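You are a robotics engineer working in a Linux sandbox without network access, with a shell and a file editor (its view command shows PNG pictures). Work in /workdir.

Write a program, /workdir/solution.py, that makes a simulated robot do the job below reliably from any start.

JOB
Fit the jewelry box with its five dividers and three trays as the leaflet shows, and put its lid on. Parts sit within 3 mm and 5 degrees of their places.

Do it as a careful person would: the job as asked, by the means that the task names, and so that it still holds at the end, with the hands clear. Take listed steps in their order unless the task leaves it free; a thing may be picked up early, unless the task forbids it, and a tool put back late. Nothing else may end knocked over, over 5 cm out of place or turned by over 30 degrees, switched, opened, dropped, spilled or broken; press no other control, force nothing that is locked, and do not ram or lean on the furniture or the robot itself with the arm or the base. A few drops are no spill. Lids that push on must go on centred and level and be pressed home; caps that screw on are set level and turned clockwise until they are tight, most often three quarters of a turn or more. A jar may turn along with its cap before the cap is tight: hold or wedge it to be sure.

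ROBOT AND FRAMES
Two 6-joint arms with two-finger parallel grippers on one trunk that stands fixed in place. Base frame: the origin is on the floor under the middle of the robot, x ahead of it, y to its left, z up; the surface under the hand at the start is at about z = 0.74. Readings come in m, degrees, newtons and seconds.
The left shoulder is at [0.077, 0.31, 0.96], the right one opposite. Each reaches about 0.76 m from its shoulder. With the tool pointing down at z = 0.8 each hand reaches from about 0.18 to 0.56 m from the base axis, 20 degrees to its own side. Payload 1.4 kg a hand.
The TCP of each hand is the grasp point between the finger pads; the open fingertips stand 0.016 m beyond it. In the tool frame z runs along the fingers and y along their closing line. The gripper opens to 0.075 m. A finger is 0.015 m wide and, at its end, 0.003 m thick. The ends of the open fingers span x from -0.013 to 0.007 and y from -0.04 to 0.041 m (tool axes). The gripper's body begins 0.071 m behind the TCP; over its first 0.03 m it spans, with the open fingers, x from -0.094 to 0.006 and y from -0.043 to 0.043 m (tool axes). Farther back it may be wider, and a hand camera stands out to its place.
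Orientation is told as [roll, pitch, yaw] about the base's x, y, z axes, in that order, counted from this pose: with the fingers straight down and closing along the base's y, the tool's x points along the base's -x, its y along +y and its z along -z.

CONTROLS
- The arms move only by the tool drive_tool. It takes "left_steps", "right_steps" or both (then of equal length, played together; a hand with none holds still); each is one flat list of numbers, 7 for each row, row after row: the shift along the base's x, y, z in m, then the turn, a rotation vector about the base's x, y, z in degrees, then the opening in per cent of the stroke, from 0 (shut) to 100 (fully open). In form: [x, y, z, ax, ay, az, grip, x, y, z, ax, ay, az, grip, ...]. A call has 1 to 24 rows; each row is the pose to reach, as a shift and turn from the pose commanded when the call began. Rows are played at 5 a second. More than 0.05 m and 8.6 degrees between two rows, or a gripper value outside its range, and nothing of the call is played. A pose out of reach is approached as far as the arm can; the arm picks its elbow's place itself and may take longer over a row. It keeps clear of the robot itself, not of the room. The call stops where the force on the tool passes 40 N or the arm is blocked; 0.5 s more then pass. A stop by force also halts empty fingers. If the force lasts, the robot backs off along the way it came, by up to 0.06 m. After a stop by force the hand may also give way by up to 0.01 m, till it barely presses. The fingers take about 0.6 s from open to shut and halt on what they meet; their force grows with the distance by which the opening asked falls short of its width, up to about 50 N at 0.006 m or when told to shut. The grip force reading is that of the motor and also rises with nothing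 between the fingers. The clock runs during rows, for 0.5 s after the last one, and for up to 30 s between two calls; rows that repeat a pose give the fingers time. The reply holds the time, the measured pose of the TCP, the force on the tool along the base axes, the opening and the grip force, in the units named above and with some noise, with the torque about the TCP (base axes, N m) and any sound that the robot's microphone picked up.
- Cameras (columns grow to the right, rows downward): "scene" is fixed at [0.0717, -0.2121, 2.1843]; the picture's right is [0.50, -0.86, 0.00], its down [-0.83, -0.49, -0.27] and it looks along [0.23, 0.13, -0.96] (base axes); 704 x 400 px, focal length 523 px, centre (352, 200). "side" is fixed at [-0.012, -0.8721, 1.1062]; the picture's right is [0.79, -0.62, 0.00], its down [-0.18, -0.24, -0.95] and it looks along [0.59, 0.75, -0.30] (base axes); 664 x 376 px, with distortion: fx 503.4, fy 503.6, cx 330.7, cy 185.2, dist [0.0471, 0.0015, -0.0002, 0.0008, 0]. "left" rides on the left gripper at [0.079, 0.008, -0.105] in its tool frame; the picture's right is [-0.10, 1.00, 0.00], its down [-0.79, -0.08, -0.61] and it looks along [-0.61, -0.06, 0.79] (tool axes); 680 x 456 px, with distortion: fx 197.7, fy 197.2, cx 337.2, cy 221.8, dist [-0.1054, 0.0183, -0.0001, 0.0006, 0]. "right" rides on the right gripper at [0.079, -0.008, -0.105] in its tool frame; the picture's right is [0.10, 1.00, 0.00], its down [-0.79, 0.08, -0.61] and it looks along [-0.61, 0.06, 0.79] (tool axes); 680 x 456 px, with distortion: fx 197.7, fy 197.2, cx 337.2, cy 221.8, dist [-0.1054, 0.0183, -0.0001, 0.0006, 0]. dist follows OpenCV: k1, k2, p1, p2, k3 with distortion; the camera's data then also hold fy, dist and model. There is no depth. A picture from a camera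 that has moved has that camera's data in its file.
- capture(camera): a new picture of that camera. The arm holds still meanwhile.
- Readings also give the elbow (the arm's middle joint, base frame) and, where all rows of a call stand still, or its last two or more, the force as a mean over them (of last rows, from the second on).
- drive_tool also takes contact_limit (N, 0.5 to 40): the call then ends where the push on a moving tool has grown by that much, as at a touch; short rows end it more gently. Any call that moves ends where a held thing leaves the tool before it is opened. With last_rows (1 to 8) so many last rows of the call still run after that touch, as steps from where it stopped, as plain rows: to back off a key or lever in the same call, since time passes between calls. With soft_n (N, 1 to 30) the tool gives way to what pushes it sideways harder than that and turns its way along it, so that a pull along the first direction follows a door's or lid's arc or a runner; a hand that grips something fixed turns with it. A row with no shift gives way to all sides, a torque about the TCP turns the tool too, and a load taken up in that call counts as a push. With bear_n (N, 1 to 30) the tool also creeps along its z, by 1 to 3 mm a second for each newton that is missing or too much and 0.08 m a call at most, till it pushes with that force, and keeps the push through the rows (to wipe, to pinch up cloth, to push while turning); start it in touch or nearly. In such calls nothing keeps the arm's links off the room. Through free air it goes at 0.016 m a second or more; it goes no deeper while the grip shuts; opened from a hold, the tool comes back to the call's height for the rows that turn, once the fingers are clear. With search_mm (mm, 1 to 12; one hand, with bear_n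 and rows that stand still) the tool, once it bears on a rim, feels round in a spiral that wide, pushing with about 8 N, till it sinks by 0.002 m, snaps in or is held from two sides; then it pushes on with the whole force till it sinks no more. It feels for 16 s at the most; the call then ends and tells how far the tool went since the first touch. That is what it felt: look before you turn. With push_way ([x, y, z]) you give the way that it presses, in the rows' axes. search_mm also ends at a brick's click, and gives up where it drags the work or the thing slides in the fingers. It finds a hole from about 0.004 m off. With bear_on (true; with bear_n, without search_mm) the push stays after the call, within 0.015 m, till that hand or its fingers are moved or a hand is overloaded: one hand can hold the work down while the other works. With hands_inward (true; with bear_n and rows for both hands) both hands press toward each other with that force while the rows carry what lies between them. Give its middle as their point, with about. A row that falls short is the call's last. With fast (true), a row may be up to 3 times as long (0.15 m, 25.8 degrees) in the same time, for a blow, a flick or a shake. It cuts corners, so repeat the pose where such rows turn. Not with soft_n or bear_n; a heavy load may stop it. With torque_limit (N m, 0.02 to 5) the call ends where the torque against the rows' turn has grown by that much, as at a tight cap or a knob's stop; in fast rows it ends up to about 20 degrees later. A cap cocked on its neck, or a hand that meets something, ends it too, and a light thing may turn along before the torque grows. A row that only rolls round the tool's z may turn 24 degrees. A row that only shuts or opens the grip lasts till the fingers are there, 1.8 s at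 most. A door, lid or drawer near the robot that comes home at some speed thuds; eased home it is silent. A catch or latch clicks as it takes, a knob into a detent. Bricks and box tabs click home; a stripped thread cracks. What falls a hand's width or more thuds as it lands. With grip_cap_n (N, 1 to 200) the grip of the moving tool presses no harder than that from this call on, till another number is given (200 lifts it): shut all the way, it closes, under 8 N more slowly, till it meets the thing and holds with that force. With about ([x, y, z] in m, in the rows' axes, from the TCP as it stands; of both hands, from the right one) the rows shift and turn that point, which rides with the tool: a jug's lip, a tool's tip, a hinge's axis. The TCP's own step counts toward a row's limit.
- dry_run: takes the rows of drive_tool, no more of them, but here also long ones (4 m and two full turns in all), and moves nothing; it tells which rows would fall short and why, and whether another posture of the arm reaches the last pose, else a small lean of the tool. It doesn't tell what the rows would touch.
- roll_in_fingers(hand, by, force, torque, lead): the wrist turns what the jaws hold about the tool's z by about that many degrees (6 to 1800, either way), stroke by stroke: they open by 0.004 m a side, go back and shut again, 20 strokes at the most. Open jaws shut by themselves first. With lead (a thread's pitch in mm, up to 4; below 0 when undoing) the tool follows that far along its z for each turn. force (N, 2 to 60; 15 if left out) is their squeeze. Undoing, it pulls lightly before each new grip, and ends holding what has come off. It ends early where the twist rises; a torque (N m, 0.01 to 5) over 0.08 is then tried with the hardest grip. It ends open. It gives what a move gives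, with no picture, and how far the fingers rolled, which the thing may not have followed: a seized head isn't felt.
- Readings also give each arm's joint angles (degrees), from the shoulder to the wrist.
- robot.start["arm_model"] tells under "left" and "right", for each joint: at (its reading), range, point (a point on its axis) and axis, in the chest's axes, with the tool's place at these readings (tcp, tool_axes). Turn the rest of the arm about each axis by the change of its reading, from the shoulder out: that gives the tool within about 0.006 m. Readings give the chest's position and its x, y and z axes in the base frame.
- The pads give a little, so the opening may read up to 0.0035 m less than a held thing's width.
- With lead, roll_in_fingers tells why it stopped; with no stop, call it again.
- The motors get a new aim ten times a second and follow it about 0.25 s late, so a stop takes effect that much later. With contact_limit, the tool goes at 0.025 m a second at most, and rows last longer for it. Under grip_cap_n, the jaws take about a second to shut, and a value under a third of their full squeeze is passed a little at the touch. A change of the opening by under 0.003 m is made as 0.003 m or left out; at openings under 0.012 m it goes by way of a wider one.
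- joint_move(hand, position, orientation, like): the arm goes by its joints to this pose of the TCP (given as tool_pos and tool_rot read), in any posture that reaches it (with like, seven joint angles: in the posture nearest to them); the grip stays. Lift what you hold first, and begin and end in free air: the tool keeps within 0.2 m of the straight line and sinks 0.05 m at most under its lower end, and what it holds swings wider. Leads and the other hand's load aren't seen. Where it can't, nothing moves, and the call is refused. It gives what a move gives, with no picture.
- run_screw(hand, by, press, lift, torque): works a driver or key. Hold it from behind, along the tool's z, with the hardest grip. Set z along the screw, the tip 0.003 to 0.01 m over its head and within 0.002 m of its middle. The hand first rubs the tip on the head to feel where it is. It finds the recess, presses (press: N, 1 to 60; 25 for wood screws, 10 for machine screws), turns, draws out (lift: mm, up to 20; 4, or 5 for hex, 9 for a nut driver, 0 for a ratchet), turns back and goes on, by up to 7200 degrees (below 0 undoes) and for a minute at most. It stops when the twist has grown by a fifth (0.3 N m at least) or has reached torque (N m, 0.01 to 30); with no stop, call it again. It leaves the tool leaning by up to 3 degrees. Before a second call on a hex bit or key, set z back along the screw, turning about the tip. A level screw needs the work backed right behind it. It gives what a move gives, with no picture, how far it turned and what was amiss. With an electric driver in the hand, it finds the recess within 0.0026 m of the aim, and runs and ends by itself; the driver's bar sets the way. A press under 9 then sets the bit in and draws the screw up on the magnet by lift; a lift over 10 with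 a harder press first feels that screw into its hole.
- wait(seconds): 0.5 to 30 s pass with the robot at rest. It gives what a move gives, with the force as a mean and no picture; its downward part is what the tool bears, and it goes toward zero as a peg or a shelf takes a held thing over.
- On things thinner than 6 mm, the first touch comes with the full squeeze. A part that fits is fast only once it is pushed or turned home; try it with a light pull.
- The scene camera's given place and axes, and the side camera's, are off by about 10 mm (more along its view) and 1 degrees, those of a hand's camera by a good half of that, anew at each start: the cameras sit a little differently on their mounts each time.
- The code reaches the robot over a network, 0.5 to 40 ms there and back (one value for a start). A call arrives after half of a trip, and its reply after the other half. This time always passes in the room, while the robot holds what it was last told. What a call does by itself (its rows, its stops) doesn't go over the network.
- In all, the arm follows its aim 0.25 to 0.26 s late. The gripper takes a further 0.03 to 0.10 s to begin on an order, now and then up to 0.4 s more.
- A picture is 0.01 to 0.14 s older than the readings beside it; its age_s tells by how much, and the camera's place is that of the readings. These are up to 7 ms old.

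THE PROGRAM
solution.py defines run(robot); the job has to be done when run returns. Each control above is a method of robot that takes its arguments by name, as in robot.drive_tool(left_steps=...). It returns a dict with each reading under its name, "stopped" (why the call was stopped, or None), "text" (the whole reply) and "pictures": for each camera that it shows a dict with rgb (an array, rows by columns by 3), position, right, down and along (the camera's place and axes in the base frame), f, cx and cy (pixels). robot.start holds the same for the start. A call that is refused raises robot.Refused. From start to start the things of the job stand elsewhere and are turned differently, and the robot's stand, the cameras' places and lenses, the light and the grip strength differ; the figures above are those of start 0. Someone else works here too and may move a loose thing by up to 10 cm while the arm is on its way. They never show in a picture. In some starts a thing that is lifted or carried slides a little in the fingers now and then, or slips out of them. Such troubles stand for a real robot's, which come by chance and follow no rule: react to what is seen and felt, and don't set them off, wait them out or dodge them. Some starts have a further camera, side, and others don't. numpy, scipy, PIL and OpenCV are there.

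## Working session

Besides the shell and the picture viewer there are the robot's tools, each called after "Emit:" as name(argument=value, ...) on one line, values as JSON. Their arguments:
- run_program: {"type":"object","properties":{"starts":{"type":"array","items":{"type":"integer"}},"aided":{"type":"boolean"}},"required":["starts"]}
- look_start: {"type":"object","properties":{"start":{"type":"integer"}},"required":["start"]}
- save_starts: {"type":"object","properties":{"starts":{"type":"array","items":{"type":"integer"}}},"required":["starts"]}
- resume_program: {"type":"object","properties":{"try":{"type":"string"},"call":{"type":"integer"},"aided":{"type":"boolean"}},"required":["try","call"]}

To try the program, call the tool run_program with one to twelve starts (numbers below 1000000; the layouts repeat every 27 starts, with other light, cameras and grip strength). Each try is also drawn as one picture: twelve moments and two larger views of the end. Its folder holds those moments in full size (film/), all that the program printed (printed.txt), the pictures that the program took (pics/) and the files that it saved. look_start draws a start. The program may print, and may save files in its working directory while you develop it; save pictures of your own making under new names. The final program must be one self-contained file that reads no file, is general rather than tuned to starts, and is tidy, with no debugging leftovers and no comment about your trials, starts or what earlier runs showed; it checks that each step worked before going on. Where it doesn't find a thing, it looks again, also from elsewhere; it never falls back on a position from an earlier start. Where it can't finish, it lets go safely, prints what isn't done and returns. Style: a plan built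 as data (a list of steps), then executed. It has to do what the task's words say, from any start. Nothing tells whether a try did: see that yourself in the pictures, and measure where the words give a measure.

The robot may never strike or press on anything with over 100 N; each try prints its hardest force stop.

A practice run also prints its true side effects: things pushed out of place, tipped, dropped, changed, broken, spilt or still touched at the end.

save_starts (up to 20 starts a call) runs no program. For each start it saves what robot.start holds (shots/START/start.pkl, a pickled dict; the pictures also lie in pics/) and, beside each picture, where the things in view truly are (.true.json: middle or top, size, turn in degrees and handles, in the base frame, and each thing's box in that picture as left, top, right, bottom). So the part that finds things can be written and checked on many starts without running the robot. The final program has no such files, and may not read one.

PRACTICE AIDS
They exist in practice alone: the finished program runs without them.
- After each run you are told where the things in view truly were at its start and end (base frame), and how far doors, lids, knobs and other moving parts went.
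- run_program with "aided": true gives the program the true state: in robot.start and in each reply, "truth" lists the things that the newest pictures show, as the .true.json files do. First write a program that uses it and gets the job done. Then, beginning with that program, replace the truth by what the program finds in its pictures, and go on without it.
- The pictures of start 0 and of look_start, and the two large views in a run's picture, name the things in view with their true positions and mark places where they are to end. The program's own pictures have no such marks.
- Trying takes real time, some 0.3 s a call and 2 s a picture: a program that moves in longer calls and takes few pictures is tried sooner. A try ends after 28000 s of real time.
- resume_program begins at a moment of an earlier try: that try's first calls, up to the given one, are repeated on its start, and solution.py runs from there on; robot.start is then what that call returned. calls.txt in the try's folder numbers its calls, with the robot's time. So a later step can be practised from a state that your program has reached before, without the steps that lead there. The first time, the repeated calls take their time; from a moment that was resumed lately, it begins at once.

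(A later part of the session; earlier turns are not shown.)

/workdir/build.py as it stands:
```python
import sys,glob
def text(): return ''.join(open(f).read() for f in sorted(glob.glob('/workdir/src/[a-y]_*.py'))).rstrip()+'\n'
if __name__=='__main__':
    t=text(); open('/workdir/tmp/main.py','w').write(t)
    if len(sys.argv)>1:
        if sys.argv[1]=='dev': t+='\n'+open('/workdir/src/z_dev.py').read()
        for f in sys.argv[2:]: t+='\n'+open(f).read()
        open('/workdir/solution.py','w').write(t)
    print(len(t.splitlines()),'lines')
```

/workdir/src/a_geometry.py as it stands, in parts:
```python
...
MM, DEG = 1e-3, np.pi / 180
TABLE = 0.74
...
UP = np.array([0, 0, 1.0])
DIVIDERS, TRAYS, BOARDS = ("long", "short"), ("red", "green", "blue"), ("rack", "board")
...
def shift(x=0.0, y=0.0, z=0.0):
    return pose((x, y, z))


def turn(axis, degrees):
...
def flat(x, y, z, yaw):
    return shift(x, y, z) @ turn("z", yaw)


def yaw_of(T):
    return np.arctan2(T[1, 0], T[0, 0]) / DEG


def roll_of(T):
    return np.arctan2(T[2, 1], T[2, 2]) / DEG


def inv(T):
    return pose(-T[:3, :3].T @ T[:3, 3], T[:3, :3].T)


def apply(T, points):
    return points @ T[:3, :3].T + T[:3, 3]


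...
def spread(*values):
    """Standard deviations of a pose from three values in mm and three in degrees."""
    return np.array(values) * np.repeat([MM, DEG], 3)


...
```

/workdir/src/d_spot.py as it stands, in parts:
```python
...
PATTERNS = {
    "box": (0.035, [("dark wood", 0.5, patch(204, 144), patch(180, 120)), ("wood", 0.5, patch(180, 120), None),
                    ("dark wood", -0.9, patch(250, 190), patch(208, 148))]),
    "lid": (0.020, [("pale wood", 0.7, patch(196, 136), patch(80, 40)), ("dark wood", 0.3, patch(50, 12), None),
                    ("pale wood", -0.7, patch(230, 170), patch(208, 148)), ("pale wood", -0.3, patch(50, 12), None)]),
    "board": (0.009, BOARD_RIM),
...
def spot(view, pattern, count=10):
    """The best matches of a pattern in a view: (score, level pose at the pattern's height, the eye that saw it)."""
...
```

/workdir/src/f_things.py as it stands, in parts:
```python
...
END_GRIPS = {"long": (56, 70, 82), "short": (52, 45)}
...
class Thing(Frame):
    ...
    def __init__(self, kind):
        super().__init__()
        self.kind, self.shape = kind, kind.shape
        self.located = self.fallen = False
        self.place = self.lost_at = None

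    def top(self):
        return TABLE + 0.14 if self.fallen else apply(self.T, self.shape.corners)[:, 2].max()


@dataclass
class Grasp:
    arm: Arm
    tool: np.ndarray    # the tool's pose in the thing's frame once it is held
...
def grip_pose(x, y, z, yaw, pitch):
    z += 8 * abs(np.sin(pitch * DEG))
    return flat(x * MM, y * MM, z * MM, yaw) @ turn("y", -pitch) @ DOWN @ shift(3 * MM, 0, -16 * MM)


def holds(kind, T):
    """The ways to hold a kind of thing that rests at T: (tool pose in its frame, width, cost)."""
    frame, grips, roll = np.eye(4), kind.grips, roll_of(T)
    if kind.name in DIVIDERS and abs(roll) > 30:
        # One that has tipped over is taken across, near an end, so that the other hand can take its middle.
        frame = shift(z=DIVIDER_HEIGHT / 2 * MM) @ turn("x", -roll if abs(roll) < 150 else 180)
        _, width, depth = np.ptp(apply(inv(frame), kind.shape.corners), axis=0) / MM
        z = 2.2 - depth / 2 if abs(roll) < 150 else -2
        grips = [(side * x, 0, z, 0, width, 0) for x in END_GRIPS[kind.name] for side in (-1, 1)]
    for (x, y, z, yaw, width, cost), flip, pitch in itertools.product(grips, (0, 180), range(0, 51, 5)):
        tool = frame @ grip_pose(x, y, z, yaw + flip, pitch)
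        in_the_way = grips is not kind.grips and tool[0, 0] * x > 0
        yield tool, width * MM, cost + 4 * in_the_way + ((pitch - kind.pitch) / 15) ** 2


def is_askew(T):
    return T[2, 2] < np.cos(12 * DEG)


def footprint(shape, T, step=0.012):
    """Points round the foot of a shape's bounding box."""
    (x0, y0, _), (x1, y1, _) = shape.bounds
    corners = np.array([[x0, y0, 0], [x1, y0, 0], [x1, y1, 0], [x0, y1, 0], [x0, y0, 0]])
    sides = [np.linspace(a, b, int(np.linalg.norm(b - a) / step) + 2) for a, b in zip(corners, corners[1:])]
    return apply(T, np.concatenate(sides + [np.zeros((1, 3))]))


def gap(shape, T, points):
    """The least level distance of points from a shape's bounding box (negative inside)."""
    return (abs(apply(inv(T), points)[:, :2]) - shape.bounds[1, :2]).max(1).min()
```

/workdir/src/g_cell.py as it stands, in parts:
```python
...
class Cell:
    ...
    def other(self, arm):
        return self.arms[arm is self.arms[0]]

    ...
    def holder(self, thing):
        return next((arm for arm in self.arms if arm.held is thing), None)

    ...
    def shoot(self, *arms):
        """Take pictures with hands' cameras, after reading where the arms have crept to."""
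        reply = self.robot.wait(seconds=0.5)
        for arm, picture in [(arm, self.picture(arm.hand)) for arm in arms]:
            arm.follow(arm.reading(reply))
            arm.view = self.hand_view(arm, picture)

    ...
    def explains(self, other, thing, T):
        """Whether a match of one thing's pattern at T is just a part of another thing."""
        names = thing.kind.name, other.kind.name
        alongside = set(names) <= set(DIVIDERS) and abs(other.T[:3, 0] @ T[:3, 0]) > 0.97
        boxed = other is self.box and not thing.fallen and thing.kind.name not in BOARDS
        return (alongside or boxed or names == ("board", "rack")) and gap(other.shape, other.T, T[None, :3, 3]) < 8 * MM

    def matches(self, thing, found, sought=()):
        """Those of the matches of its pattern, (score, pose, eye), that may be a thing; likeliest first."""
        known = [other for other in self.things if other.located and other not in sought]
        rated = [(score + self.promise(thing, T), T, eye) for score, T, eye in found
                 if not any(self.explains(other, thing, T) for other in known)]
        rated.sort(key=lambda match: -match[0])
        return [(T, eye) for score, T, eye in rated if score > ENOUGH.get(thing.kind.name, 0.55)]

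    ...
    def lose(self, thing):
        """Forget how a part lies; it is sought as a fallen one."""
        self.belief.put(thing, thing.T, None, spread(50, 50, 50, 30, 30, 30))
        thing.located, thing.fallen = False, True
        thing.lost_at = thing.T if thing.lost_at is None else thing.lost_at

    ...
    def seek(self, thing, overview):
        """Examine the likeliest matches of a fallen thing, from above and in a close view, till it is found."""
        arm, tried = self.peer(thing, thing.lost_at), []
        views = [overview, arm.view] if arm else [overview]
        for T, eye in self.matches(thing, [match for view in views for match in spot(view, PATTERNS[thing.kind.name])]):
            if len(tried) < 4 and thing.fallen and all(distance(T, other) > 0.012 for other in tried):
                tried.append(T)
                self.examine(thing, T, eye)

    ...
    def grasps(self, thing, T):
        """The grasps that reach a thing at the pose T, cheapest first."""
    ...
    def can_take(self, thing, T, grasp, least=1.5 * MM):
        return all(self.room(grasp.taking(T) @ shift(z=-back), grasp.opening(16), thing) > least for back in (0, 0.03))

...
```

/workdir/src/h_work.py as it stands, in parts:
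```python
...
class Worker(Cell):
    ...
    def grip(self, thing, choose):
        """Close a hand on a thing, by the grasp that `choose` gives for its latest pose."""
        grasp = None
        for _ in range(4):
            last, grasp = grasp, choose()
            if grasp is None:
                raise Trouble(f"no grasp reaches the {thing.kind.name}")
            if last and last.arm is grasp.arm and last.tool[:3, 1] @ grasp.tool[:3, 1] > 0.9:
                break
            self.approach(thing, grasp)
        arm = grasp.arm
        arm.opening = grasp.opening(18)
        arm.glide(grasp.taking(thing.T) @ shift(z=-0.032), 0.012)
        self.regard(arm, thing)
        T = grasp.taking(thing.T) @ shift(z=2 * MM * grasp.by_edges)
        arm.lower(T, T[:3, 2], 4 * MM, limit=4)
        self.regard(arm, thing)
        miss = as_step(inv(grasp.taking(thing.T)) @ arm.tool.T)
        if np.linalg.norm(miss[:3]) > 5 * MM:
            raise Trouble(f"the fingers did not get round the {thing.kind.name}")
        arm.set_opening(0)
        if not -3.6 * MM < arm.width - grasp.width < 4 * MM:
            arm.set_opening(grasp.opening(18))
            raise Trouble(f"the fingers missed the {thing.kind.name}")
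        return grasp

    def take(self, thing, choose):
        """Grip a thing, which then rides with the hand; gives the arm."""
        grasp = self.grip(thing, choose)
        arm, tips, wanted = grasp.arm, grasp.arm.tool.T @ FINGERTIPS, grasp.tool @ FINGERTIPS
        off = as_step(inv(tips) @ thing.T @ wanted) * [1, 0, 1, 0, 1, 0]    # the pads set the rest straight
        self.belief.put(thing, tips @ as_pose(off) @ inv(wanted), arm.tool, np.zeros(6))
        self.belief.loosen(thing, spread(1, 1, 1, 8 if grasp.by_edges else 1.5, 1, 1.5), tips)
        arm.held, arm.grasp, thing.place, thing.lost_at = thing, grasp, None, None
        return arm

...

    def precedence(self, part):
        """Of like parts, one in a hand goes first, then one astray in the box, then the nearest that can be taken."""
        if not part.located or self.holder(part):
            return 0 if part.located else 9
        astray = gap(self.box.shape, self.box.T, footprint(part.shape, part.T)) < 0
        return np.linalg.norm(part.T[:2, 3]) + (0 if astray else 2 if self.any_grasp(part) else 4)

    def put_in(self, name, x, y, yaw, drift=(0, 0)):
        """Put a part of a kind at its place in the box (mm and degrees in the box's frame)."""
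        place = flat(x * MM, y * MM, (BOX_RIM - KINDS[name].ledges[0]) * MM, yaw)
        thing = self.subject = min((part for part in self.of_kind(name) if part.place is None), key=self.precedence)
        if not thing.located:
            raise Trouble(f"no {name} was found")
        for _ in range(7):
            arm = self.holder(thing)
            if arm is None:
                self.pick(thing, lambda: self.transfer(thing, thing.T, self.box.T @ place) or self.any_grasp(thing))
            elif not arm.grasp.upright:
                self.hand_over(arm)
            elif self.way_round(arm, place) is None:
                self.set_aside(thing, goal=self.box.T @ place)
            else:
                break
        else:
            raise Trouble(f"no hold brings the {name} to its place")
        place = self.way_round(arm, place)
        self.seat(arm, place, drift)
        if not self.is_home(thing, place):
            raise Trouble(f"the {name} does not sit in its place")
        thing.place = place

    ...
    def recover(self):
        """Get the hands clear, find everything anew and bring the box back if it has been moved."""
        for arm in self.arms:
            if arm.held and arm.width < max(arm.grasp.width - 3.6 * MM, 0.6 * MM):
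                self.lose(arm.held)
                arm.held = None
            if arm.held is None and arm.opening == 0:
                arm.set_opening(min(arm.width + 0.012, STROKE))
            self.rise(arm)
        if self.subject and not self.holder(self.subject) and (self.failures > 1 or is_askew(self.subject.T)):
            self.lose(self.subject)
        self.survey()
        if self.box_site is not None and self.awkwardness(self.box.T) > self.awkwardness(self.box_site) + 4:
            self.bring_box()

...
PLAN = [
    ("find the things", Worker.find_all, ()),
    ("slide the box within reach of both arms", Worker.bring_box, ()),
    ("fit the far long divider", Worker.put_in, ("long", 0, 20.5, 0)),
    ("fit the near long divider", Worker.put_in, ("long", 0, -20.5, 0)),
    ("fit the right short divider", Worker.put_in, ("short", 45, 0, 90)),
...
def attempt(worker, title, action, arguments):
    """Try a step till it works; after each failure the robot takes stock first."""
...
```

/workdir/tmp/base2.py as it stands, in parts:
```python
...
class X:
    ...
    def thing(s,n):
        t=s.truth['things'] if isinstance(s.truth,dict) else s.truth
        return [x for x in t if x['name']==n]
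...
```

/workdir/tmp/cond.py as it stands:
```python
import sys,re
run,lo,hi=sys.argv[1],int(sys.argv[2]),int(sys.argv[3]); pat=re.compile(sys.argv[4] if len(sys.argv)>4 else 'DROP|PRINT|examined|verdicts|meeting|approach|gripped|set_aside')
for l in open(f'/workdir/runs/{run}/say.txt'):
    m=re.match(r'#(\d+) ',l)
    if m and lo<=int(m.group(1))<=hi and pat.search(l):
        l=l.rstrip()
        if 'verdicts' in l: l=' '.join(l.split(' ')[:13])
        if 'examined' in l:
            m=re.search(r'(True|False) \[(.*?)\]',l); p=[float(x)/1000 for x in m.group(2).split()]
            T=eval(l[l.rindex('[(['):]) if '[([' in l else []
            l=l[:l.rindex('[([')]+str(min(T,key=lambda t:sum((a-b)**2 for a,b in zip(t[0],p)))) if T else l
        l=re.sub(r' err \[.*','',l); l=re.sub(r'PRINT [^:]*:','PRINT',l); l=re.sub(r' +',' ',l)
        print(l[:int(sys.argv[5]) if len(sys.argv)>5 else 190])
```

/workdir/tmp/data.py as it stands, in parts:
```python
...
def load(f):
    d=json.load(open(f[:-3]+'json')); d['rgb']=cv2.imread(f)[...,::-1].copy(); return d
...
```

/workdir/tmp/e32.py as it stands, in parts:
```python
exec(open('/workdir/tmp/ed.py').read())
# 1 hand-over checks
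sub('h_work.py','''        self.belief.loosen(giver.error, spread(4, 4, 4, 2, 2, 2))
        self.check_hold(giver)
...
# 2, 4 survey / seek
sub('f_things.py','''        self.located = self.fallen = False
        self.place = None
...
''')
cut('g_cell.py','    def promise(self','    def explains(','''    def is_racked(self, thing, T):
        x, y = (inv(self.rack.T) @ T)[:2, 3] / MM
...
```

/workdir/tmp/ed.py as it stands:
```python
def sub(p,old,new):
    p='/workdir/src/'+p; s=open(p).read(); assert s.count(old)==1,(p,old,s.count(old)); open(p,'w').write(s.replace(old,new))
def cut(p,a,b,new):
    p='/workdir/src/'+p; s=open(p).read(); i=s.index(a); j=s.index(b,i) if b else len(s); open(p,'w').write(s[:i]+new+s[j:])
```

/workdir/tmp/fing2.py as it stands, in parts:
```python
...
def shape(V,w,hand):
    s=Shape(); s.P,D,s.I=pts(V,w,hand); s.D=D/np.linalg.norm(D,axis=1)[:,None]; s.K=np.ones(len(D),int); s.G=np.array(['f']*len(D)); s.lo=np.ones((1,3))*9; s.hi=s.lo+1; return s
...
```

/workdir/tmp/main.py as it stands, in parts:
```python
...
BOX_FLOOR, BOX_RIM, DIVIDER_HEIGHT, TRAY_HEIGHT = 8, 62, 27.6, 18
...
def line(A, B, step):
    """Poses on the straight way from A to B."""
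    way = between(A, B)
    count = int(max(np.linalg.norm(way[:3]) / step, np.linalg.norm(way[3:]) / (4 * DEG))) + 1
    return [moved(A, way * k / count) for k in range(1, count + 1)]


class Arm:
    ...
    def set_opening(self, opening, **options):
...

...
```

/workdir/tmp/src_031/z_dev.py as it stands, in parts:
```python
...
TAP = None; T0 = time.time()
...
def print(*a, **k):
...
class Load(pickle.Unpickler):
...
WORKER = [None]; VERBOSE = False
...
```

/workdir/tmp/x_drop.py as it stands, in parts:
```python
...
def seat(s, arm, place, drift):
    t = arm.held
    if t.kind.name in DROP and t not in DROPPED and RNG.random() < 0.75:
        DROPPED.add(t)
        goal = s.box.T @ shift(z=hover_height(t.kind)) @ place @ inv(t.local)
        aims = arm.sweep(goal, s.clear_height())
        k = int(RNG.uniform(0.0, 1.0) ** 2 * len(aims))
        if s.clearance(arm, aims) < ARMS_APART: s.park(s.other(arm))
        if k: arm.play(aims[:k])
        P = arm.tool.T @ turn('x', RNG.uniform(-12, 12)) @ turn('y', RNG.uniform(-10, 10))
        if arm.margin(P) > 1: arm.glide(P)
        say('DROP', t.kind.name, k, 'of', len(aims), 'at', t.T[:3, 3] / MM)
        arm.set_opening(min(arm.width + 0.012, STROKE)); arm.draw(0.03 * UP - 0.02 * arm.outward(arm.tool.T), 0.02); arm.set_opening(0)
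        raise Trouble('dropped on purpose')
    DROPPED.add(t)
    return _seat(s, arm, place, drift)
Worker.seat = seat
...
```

```bash
cd /workdir; cat > tmp/e33.py <<'EOF'
exec(open('/workdir/tmp/ed.py').read())
sub('f_things.py','''        self.place = self.lost_at = None

''','''        self.place = self.lost_at = None
        self.troubles = 0

    def level(self):
        """The level pose under its middle, at the height of its pattern."""
        x, y, _ = apply(self.T, self.shape.bounds.mean(0))
        return flat(x, y, TABLE + PATTERNS[self.kind.name][0], yaw_of(self.T))

''')
sub('g_cell.py','thing.lost_at = thing.T if thing.lost_at is None','thing.lost_at = thing.level() if thing.lost_at is None')
sub('g_cell.py','''        return (alongside or boxed or names == ("board", "rack")) and gap(other.shape, other.T, T[None, :3, 3]) < 8 * MM
''','''        within = gap(other.shape, other.level(), T[None, :3, 3]) < 8 * MM
        return within and (alongside or boxed or names == ("board", "rack"))
''')
sub('g_cell.py','''        views = [overview, arm.view] if arm else [overview]
        for T, eye in self.matches(thing, [match for view in views for match in spot(view, PATTERNS[thing.kind.name])]):
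''','''        found = [(0.5, thing.lost_at, thing.lost_at[:3, 3] + UP)]
        for view in [overview, arm.view] if arm else [overview]:
            found += spot(view, PATTERNS[thing.kind.name])
        for T, eye in self.matches(thing, found):
''')
cut('f_things.py','def holds(','def is_askew(','''def rolled(degrees):
    """A divider's turn about its middle line."""
    middle = shift(z=DIVIDER_HEIGHT / 2 * MM)
    return middle @ turn("x", degrees) @ inv(middle)


def holds(kind, T):
    """The ways to hold a kind of thing that rests at T: (tool pose in its frame, width, cost)."""
    frame, grips, roll = np.eye(4), kind.grips, roll_of(T)
    if kind.name in DIVIDERS and abs(roll) > 30:
        # One that has tipped over is taken across, near an end, so that the other hand can take its middle.
        frame = rolled(-roll if abs(roll) < 150 else 180)
        corners = apply(inv(frame), kind.shape.corners) / MM
        z = corners[:, 2].min() + (2.2 if abs(roll) < 150 else 12)
        grips = [(side * x, 0, z, 0, np.ptp(corners[:, 1]), 0) for x in END_GRIPS[kind.name] for side in (-1, 1)]
        grips += [(0, *grips[0][1:5], -3)] * int(abs(roll) < 60)
    for (x, y, z, yaw, width, cost), flip, pitch in itertools.product(grips, (0, 180), range(0, 51, 5)):
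        tool = frame @ grip_pose(x, y, z, yaw + flip, pitch)
        in_the_way = grips is not kind.grips and tool[0, 0] * x > 0
        yield tool, width * MM, cost + 4 * in_the_way + ((pitch - kind.pitch) / 15) ** 2


''')
sub('h_work.py','''        arm.set_opening(0)
        if not -3.6''','''        arm.set_opening(0)
        roll = roll_of(thing.T)
        if grasp.by_edges and abs(abs(roll) - 90) > 15 and arm.width < 8 * MM:  # the pads have stood it on an edge
            swing = rolled(180 * round(roll / 180) - roll)
            thing.local, grasp = thing.local @ swing, replace(grasp, tool=inv(swing) @ grasp.tool, width=6 * MM)
        if not -3.6''')
sub('h_work.py','''        grasp = self.grip(thing, choose)
        arm, tips,''','''        slack = 3 if is_askew(thing.T) else 1
        grasp = self.grip(thing, choose)
        arm, tips,''')
sub('h_work.py','spread(1, 1, 1, 8 if grasp.by_edges else 1.5, 1, 1.5), tips)','spread(1, 1, slack, 8 if grasp.by_edges else 1.5, slack, 1.5), tips)')
cut('h_work.py','    def precedence(','    def put_in(','''    def precedence(self, part):
        """Of like parts, one in a hand goes first, then one astray in the box, then the one that is easiest to take."""
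        if not part.located or self.holder(part):
            return -99 if part.located else 99
        if gap(self.box.shape, self.box.T, footprint(part.shape, part.T)) < 0:
            return -1
        free = any(self.can_take(part, part.T, grasp) for grasp in self.grasps(part, part.T))
        return np.linalg.norm(part.T[:2, 3]) + is_askew(part.T) + 2 * (not free) + 0.6 * part.troubles

''')
sub('h_work.py','''        if self.subject and not self.holder(self.subject) and (self.failures > 1 or is_askew(self.subject.T)):
            self.lose(self.subject)
''','''        if self.subject and not self.holder(self.subject):
            self.subject.troubles += 1
            if self.subject.troubles > 1 or is_askew(self.subject.T):
                self.lose(self.subject)
''')
EOF
python tmp/e33.py; cat > tmp/x_res.py <<'EOF'
def _run(robot):
    run_, n_, k_ = open('/workdir/tmp/res.txt').read().split()
    TAP.n = int(n_)
    w = Load(open(f'/workdir/runs/{run_}/snap/snap_{int(n_):04d}.pkl', 'rb')).load(); WORKER[0] = w
    for t in w.things:
        t.__dict__.setdefault('troubles', 0)
        if t.fallen: t.lost_at = t.level()
    w.shoot(*w.arms)
    left = list(PLAN[int(k_):])
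    try: w.recover()
    except Trouble as e: print(e)
    while left and attempt(w, *left[0]): left.pop(0)
    attempt(w, "clear the hands", Worker.finish, ())
    print("not done: " + "; ".join(step[0] for step in left) if left else "done")
EOF
echo "032_start120 243 4" > tmp/res.txt; echo "del PLAN[7:]" > tmp/x_div.py; python build.py dev tmp/x_res.py tmp/x_div.py; sed -n '243p' runs/032_start120/calls.txt
```

```text
2091 lines
243 278.3 s capture
```

Emit:
resume_program(try="032_start120", call=243, aided=true)

```text
start 120: the program ran to its end; ended at 684 s after 337 calls; force stops 0; side effects: none; picture: runs/033_start120/film.png
truly, at the start (base frame, m): jewelry box middle [0.519, 0.025, 0.771], turned -72.0 degrees; long divider middle [0.567, 0.364, 0.763], turned -92.0 degrees; long divider middle [0.615, 0.362, 0.763], turned -92.0 degrees; short divider middle [0.423, 0.367, 0.763], turned -92.0 degrees; short divider middle [0.471, 0.366, 0.763], turned -92.0 degrees; short divider middle [0.519, 0.365, 0.763], turned -92.0 degrees; red-lined tray middle [0.379, -0.391, 0.758], turned 158.0 degrees; green-lined tray middle [0.298, -0.089, 0.749], turned 178.0 degrees; blue-lined tray middle [0.417, -0.268, 0.758], turned -93.0 degrees; jewelry box lid middle [0.572, -0.256, 0.766], turned 79.0 degrees; tray board middle [0.499, -0.273, 0.744], turned -93.0 degrees; divider board middle [0.543, 0.364, 0.749], turned -92.0 degrees
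truly, at the end (base frame, m): jewelry box middle [0.409, 0.042, 0.771], turned -77.0 degrees; long divider middle [0.429, 0.046, 0.762], turned -77.0 degrees; long divider middle [0.389, 0.037, 0.762], turned -77.0 degrees; short divider middle [0.399, 0.086, 0.762], turned -167.0 degrees; short divider middle [0.419, -0.003, 0.762], turned -167.0 degrees; short divider middle [0.409, 0.042, 0.762], turned -167.0 degrees; red-lined tray middle [0.379, -0.391, 0.758], turned 158.0 degrees; green-lined tray middle [0.298, -0.089, 0.749], turned 178.0 degrees; blue-lined tray middle [0.417, -0.268, 0.758], turned -93.0 degrees; jewelry box lid middle [0.572, -0.256, 0.766], turned 79.0 degrees; divider board middle [0.544, 0.364, 0.749], turned -92.0 degrees; tray board middle [0.499, -0.273, 0.744], turned -93.0 degrees
#437 fit the left short divider: no grasp reaches the short
#580 done
#580 end t=684 real=706
```

```bash
cd /workdir; python tmp/cond.py 033_start120 243 690 'DROP|PRINT|examined|verdicts|meeting|approach|gripped|set_aside|hold|truth' 170;  python tmp/cond.py 033_start120 478 530 'look' 170
```

```text
#256 verdicts 36 2 37/0.80(r146 p0 z756) 37/0.75(r114 p-0 z759) 37/0.75(r114 p-0 z759)
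#258 examined short at [427.5 362.5] True [435. 362.2 761.2] tilt 147 ['L:short 1.00/56/s0'] ERR [-0.7 -6.7 2.7] ([0.44, 0.357, 0.759], 126)
#258 approach short left pitch 5 roll 0 w 6.0 cost 0.1 [475.7 372.5 749. ] 89
#276 gripped w 5.2 miss [-0.6 2.2 0.9 -0.5 0.2 0.3]
#280 hold [ 0.9 0.1 -0.6 0.7 -0.4 0.2] w 5.2
#347 truth [('long ', -0.4, 20.6, 22.0, 0), ('long ', 0.4, -20.6, 22.0, 0), ('short', 45.1, -0.2, 22.0, 0)]
#347 approach short left pitch 0 roll 0 w 6.0 cost 0.0 [517.4 371.1 748.9] 89
#365 gripped w 5.2 miss [ 0.6 -0.9 0.8 -0.1 0. 0.1]
#369 hold [-0.7 0.3 -0.7 0.2 -0.1 0.1] w 5.2
#437 truth [('long ', -0.4, 20.6, 22.0, 0), ('long ', 0.4, -20.6, 22.0, 0), ('short', 45.1, -0.2, 22.0, 0), ('short', 0.0, 0.0, 22.0, 0)]
#437 PRINT no grasp reaches the short
#451 verdicts 36 2 64/0.78(r125 p-0 z758) 58/0.80(r112 p-0 z759) 56/0.80(r112 p-0 z759)
#453 examined short at [440. 360.] True [439.4 362.7 758.7] tilt 126 ['L:short 0.80/229/s0'] ERR [-0.4 -0.7 0.2] ([0.441, 0.356, 0.759], 124)
#453 approach short left pitch 126 roll 0 w 25.9 cost 0.0 [428.2 363.1 766.8] 88
#472 gripped w 5.2 miss [-1.2 -1.2 3. 0.7 0.1 0. ]
#476 hold [ 1.3 0.2 -7.2 -0.6 -0.6 0.2] w 5.2
#476 meeting left [349.7 -13.3 999.8] [ 31.1 14. 149.5 -74.2 31.7 -89.2] taker [ 16. 25.4 130.3 -65.7 26. 90. ] gap 80
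#478 approach short right pitch 10 roll 0 w 6.0 cost 0.4 [402.4 0.9 992.5] 1
#498 gripped w 5.2 miss [-3.1 -1.7 3.5 -1.4 0.2 0.4]
#506 hold [-0.1 0.2 -0.9 0.2 -3.8 0.5] w 5.2
#576 truth [('long ', 0.6, 20.4, 22.0, 0), ('long ', 0.4, -20.6, 22.0, 0), ('short', -45.1, 0.2, 22.0, 0), ('short', 46.1, -0.4, 22.0, 0), ('short', 0.0, 0.0, 22.0, 0)]
#580 PRINT done
#580 PRINT end t=684 real=706
#482 look R:short 0.98/43/s2 R:box 0.95/585/s8 R:green?-
#484 look R:short 0.96/45/s2 R:box 0.95/580/s0 R:green?-
#487 look R:short 0.98/47/s5 R:box 0.94/588/s4 R:green?-
#497 look R:short 0.61/133/s6>0.61/119/s4 R:box 0.91/550/s4 R:green?-
#506 look R:short 0.93/88/s4
#510 look L:box 0.87/435/s3
```

```bash
cd /workdir; sed -i "s/^DROP = .*/DROP = {'long': 0.25, 'short': 0.25, 'red': 0.5, 'green': 0.5, 'blue': 0.5, 'lid': 0.7}/; s/RNG.random() < 0.75/RNG.random() < DROP[t.kind.name]/; /^if DROP ==/d" tmp/x_drop.py; python build.py dev tmp/x_drop.py
```

```text
2094 lines
```

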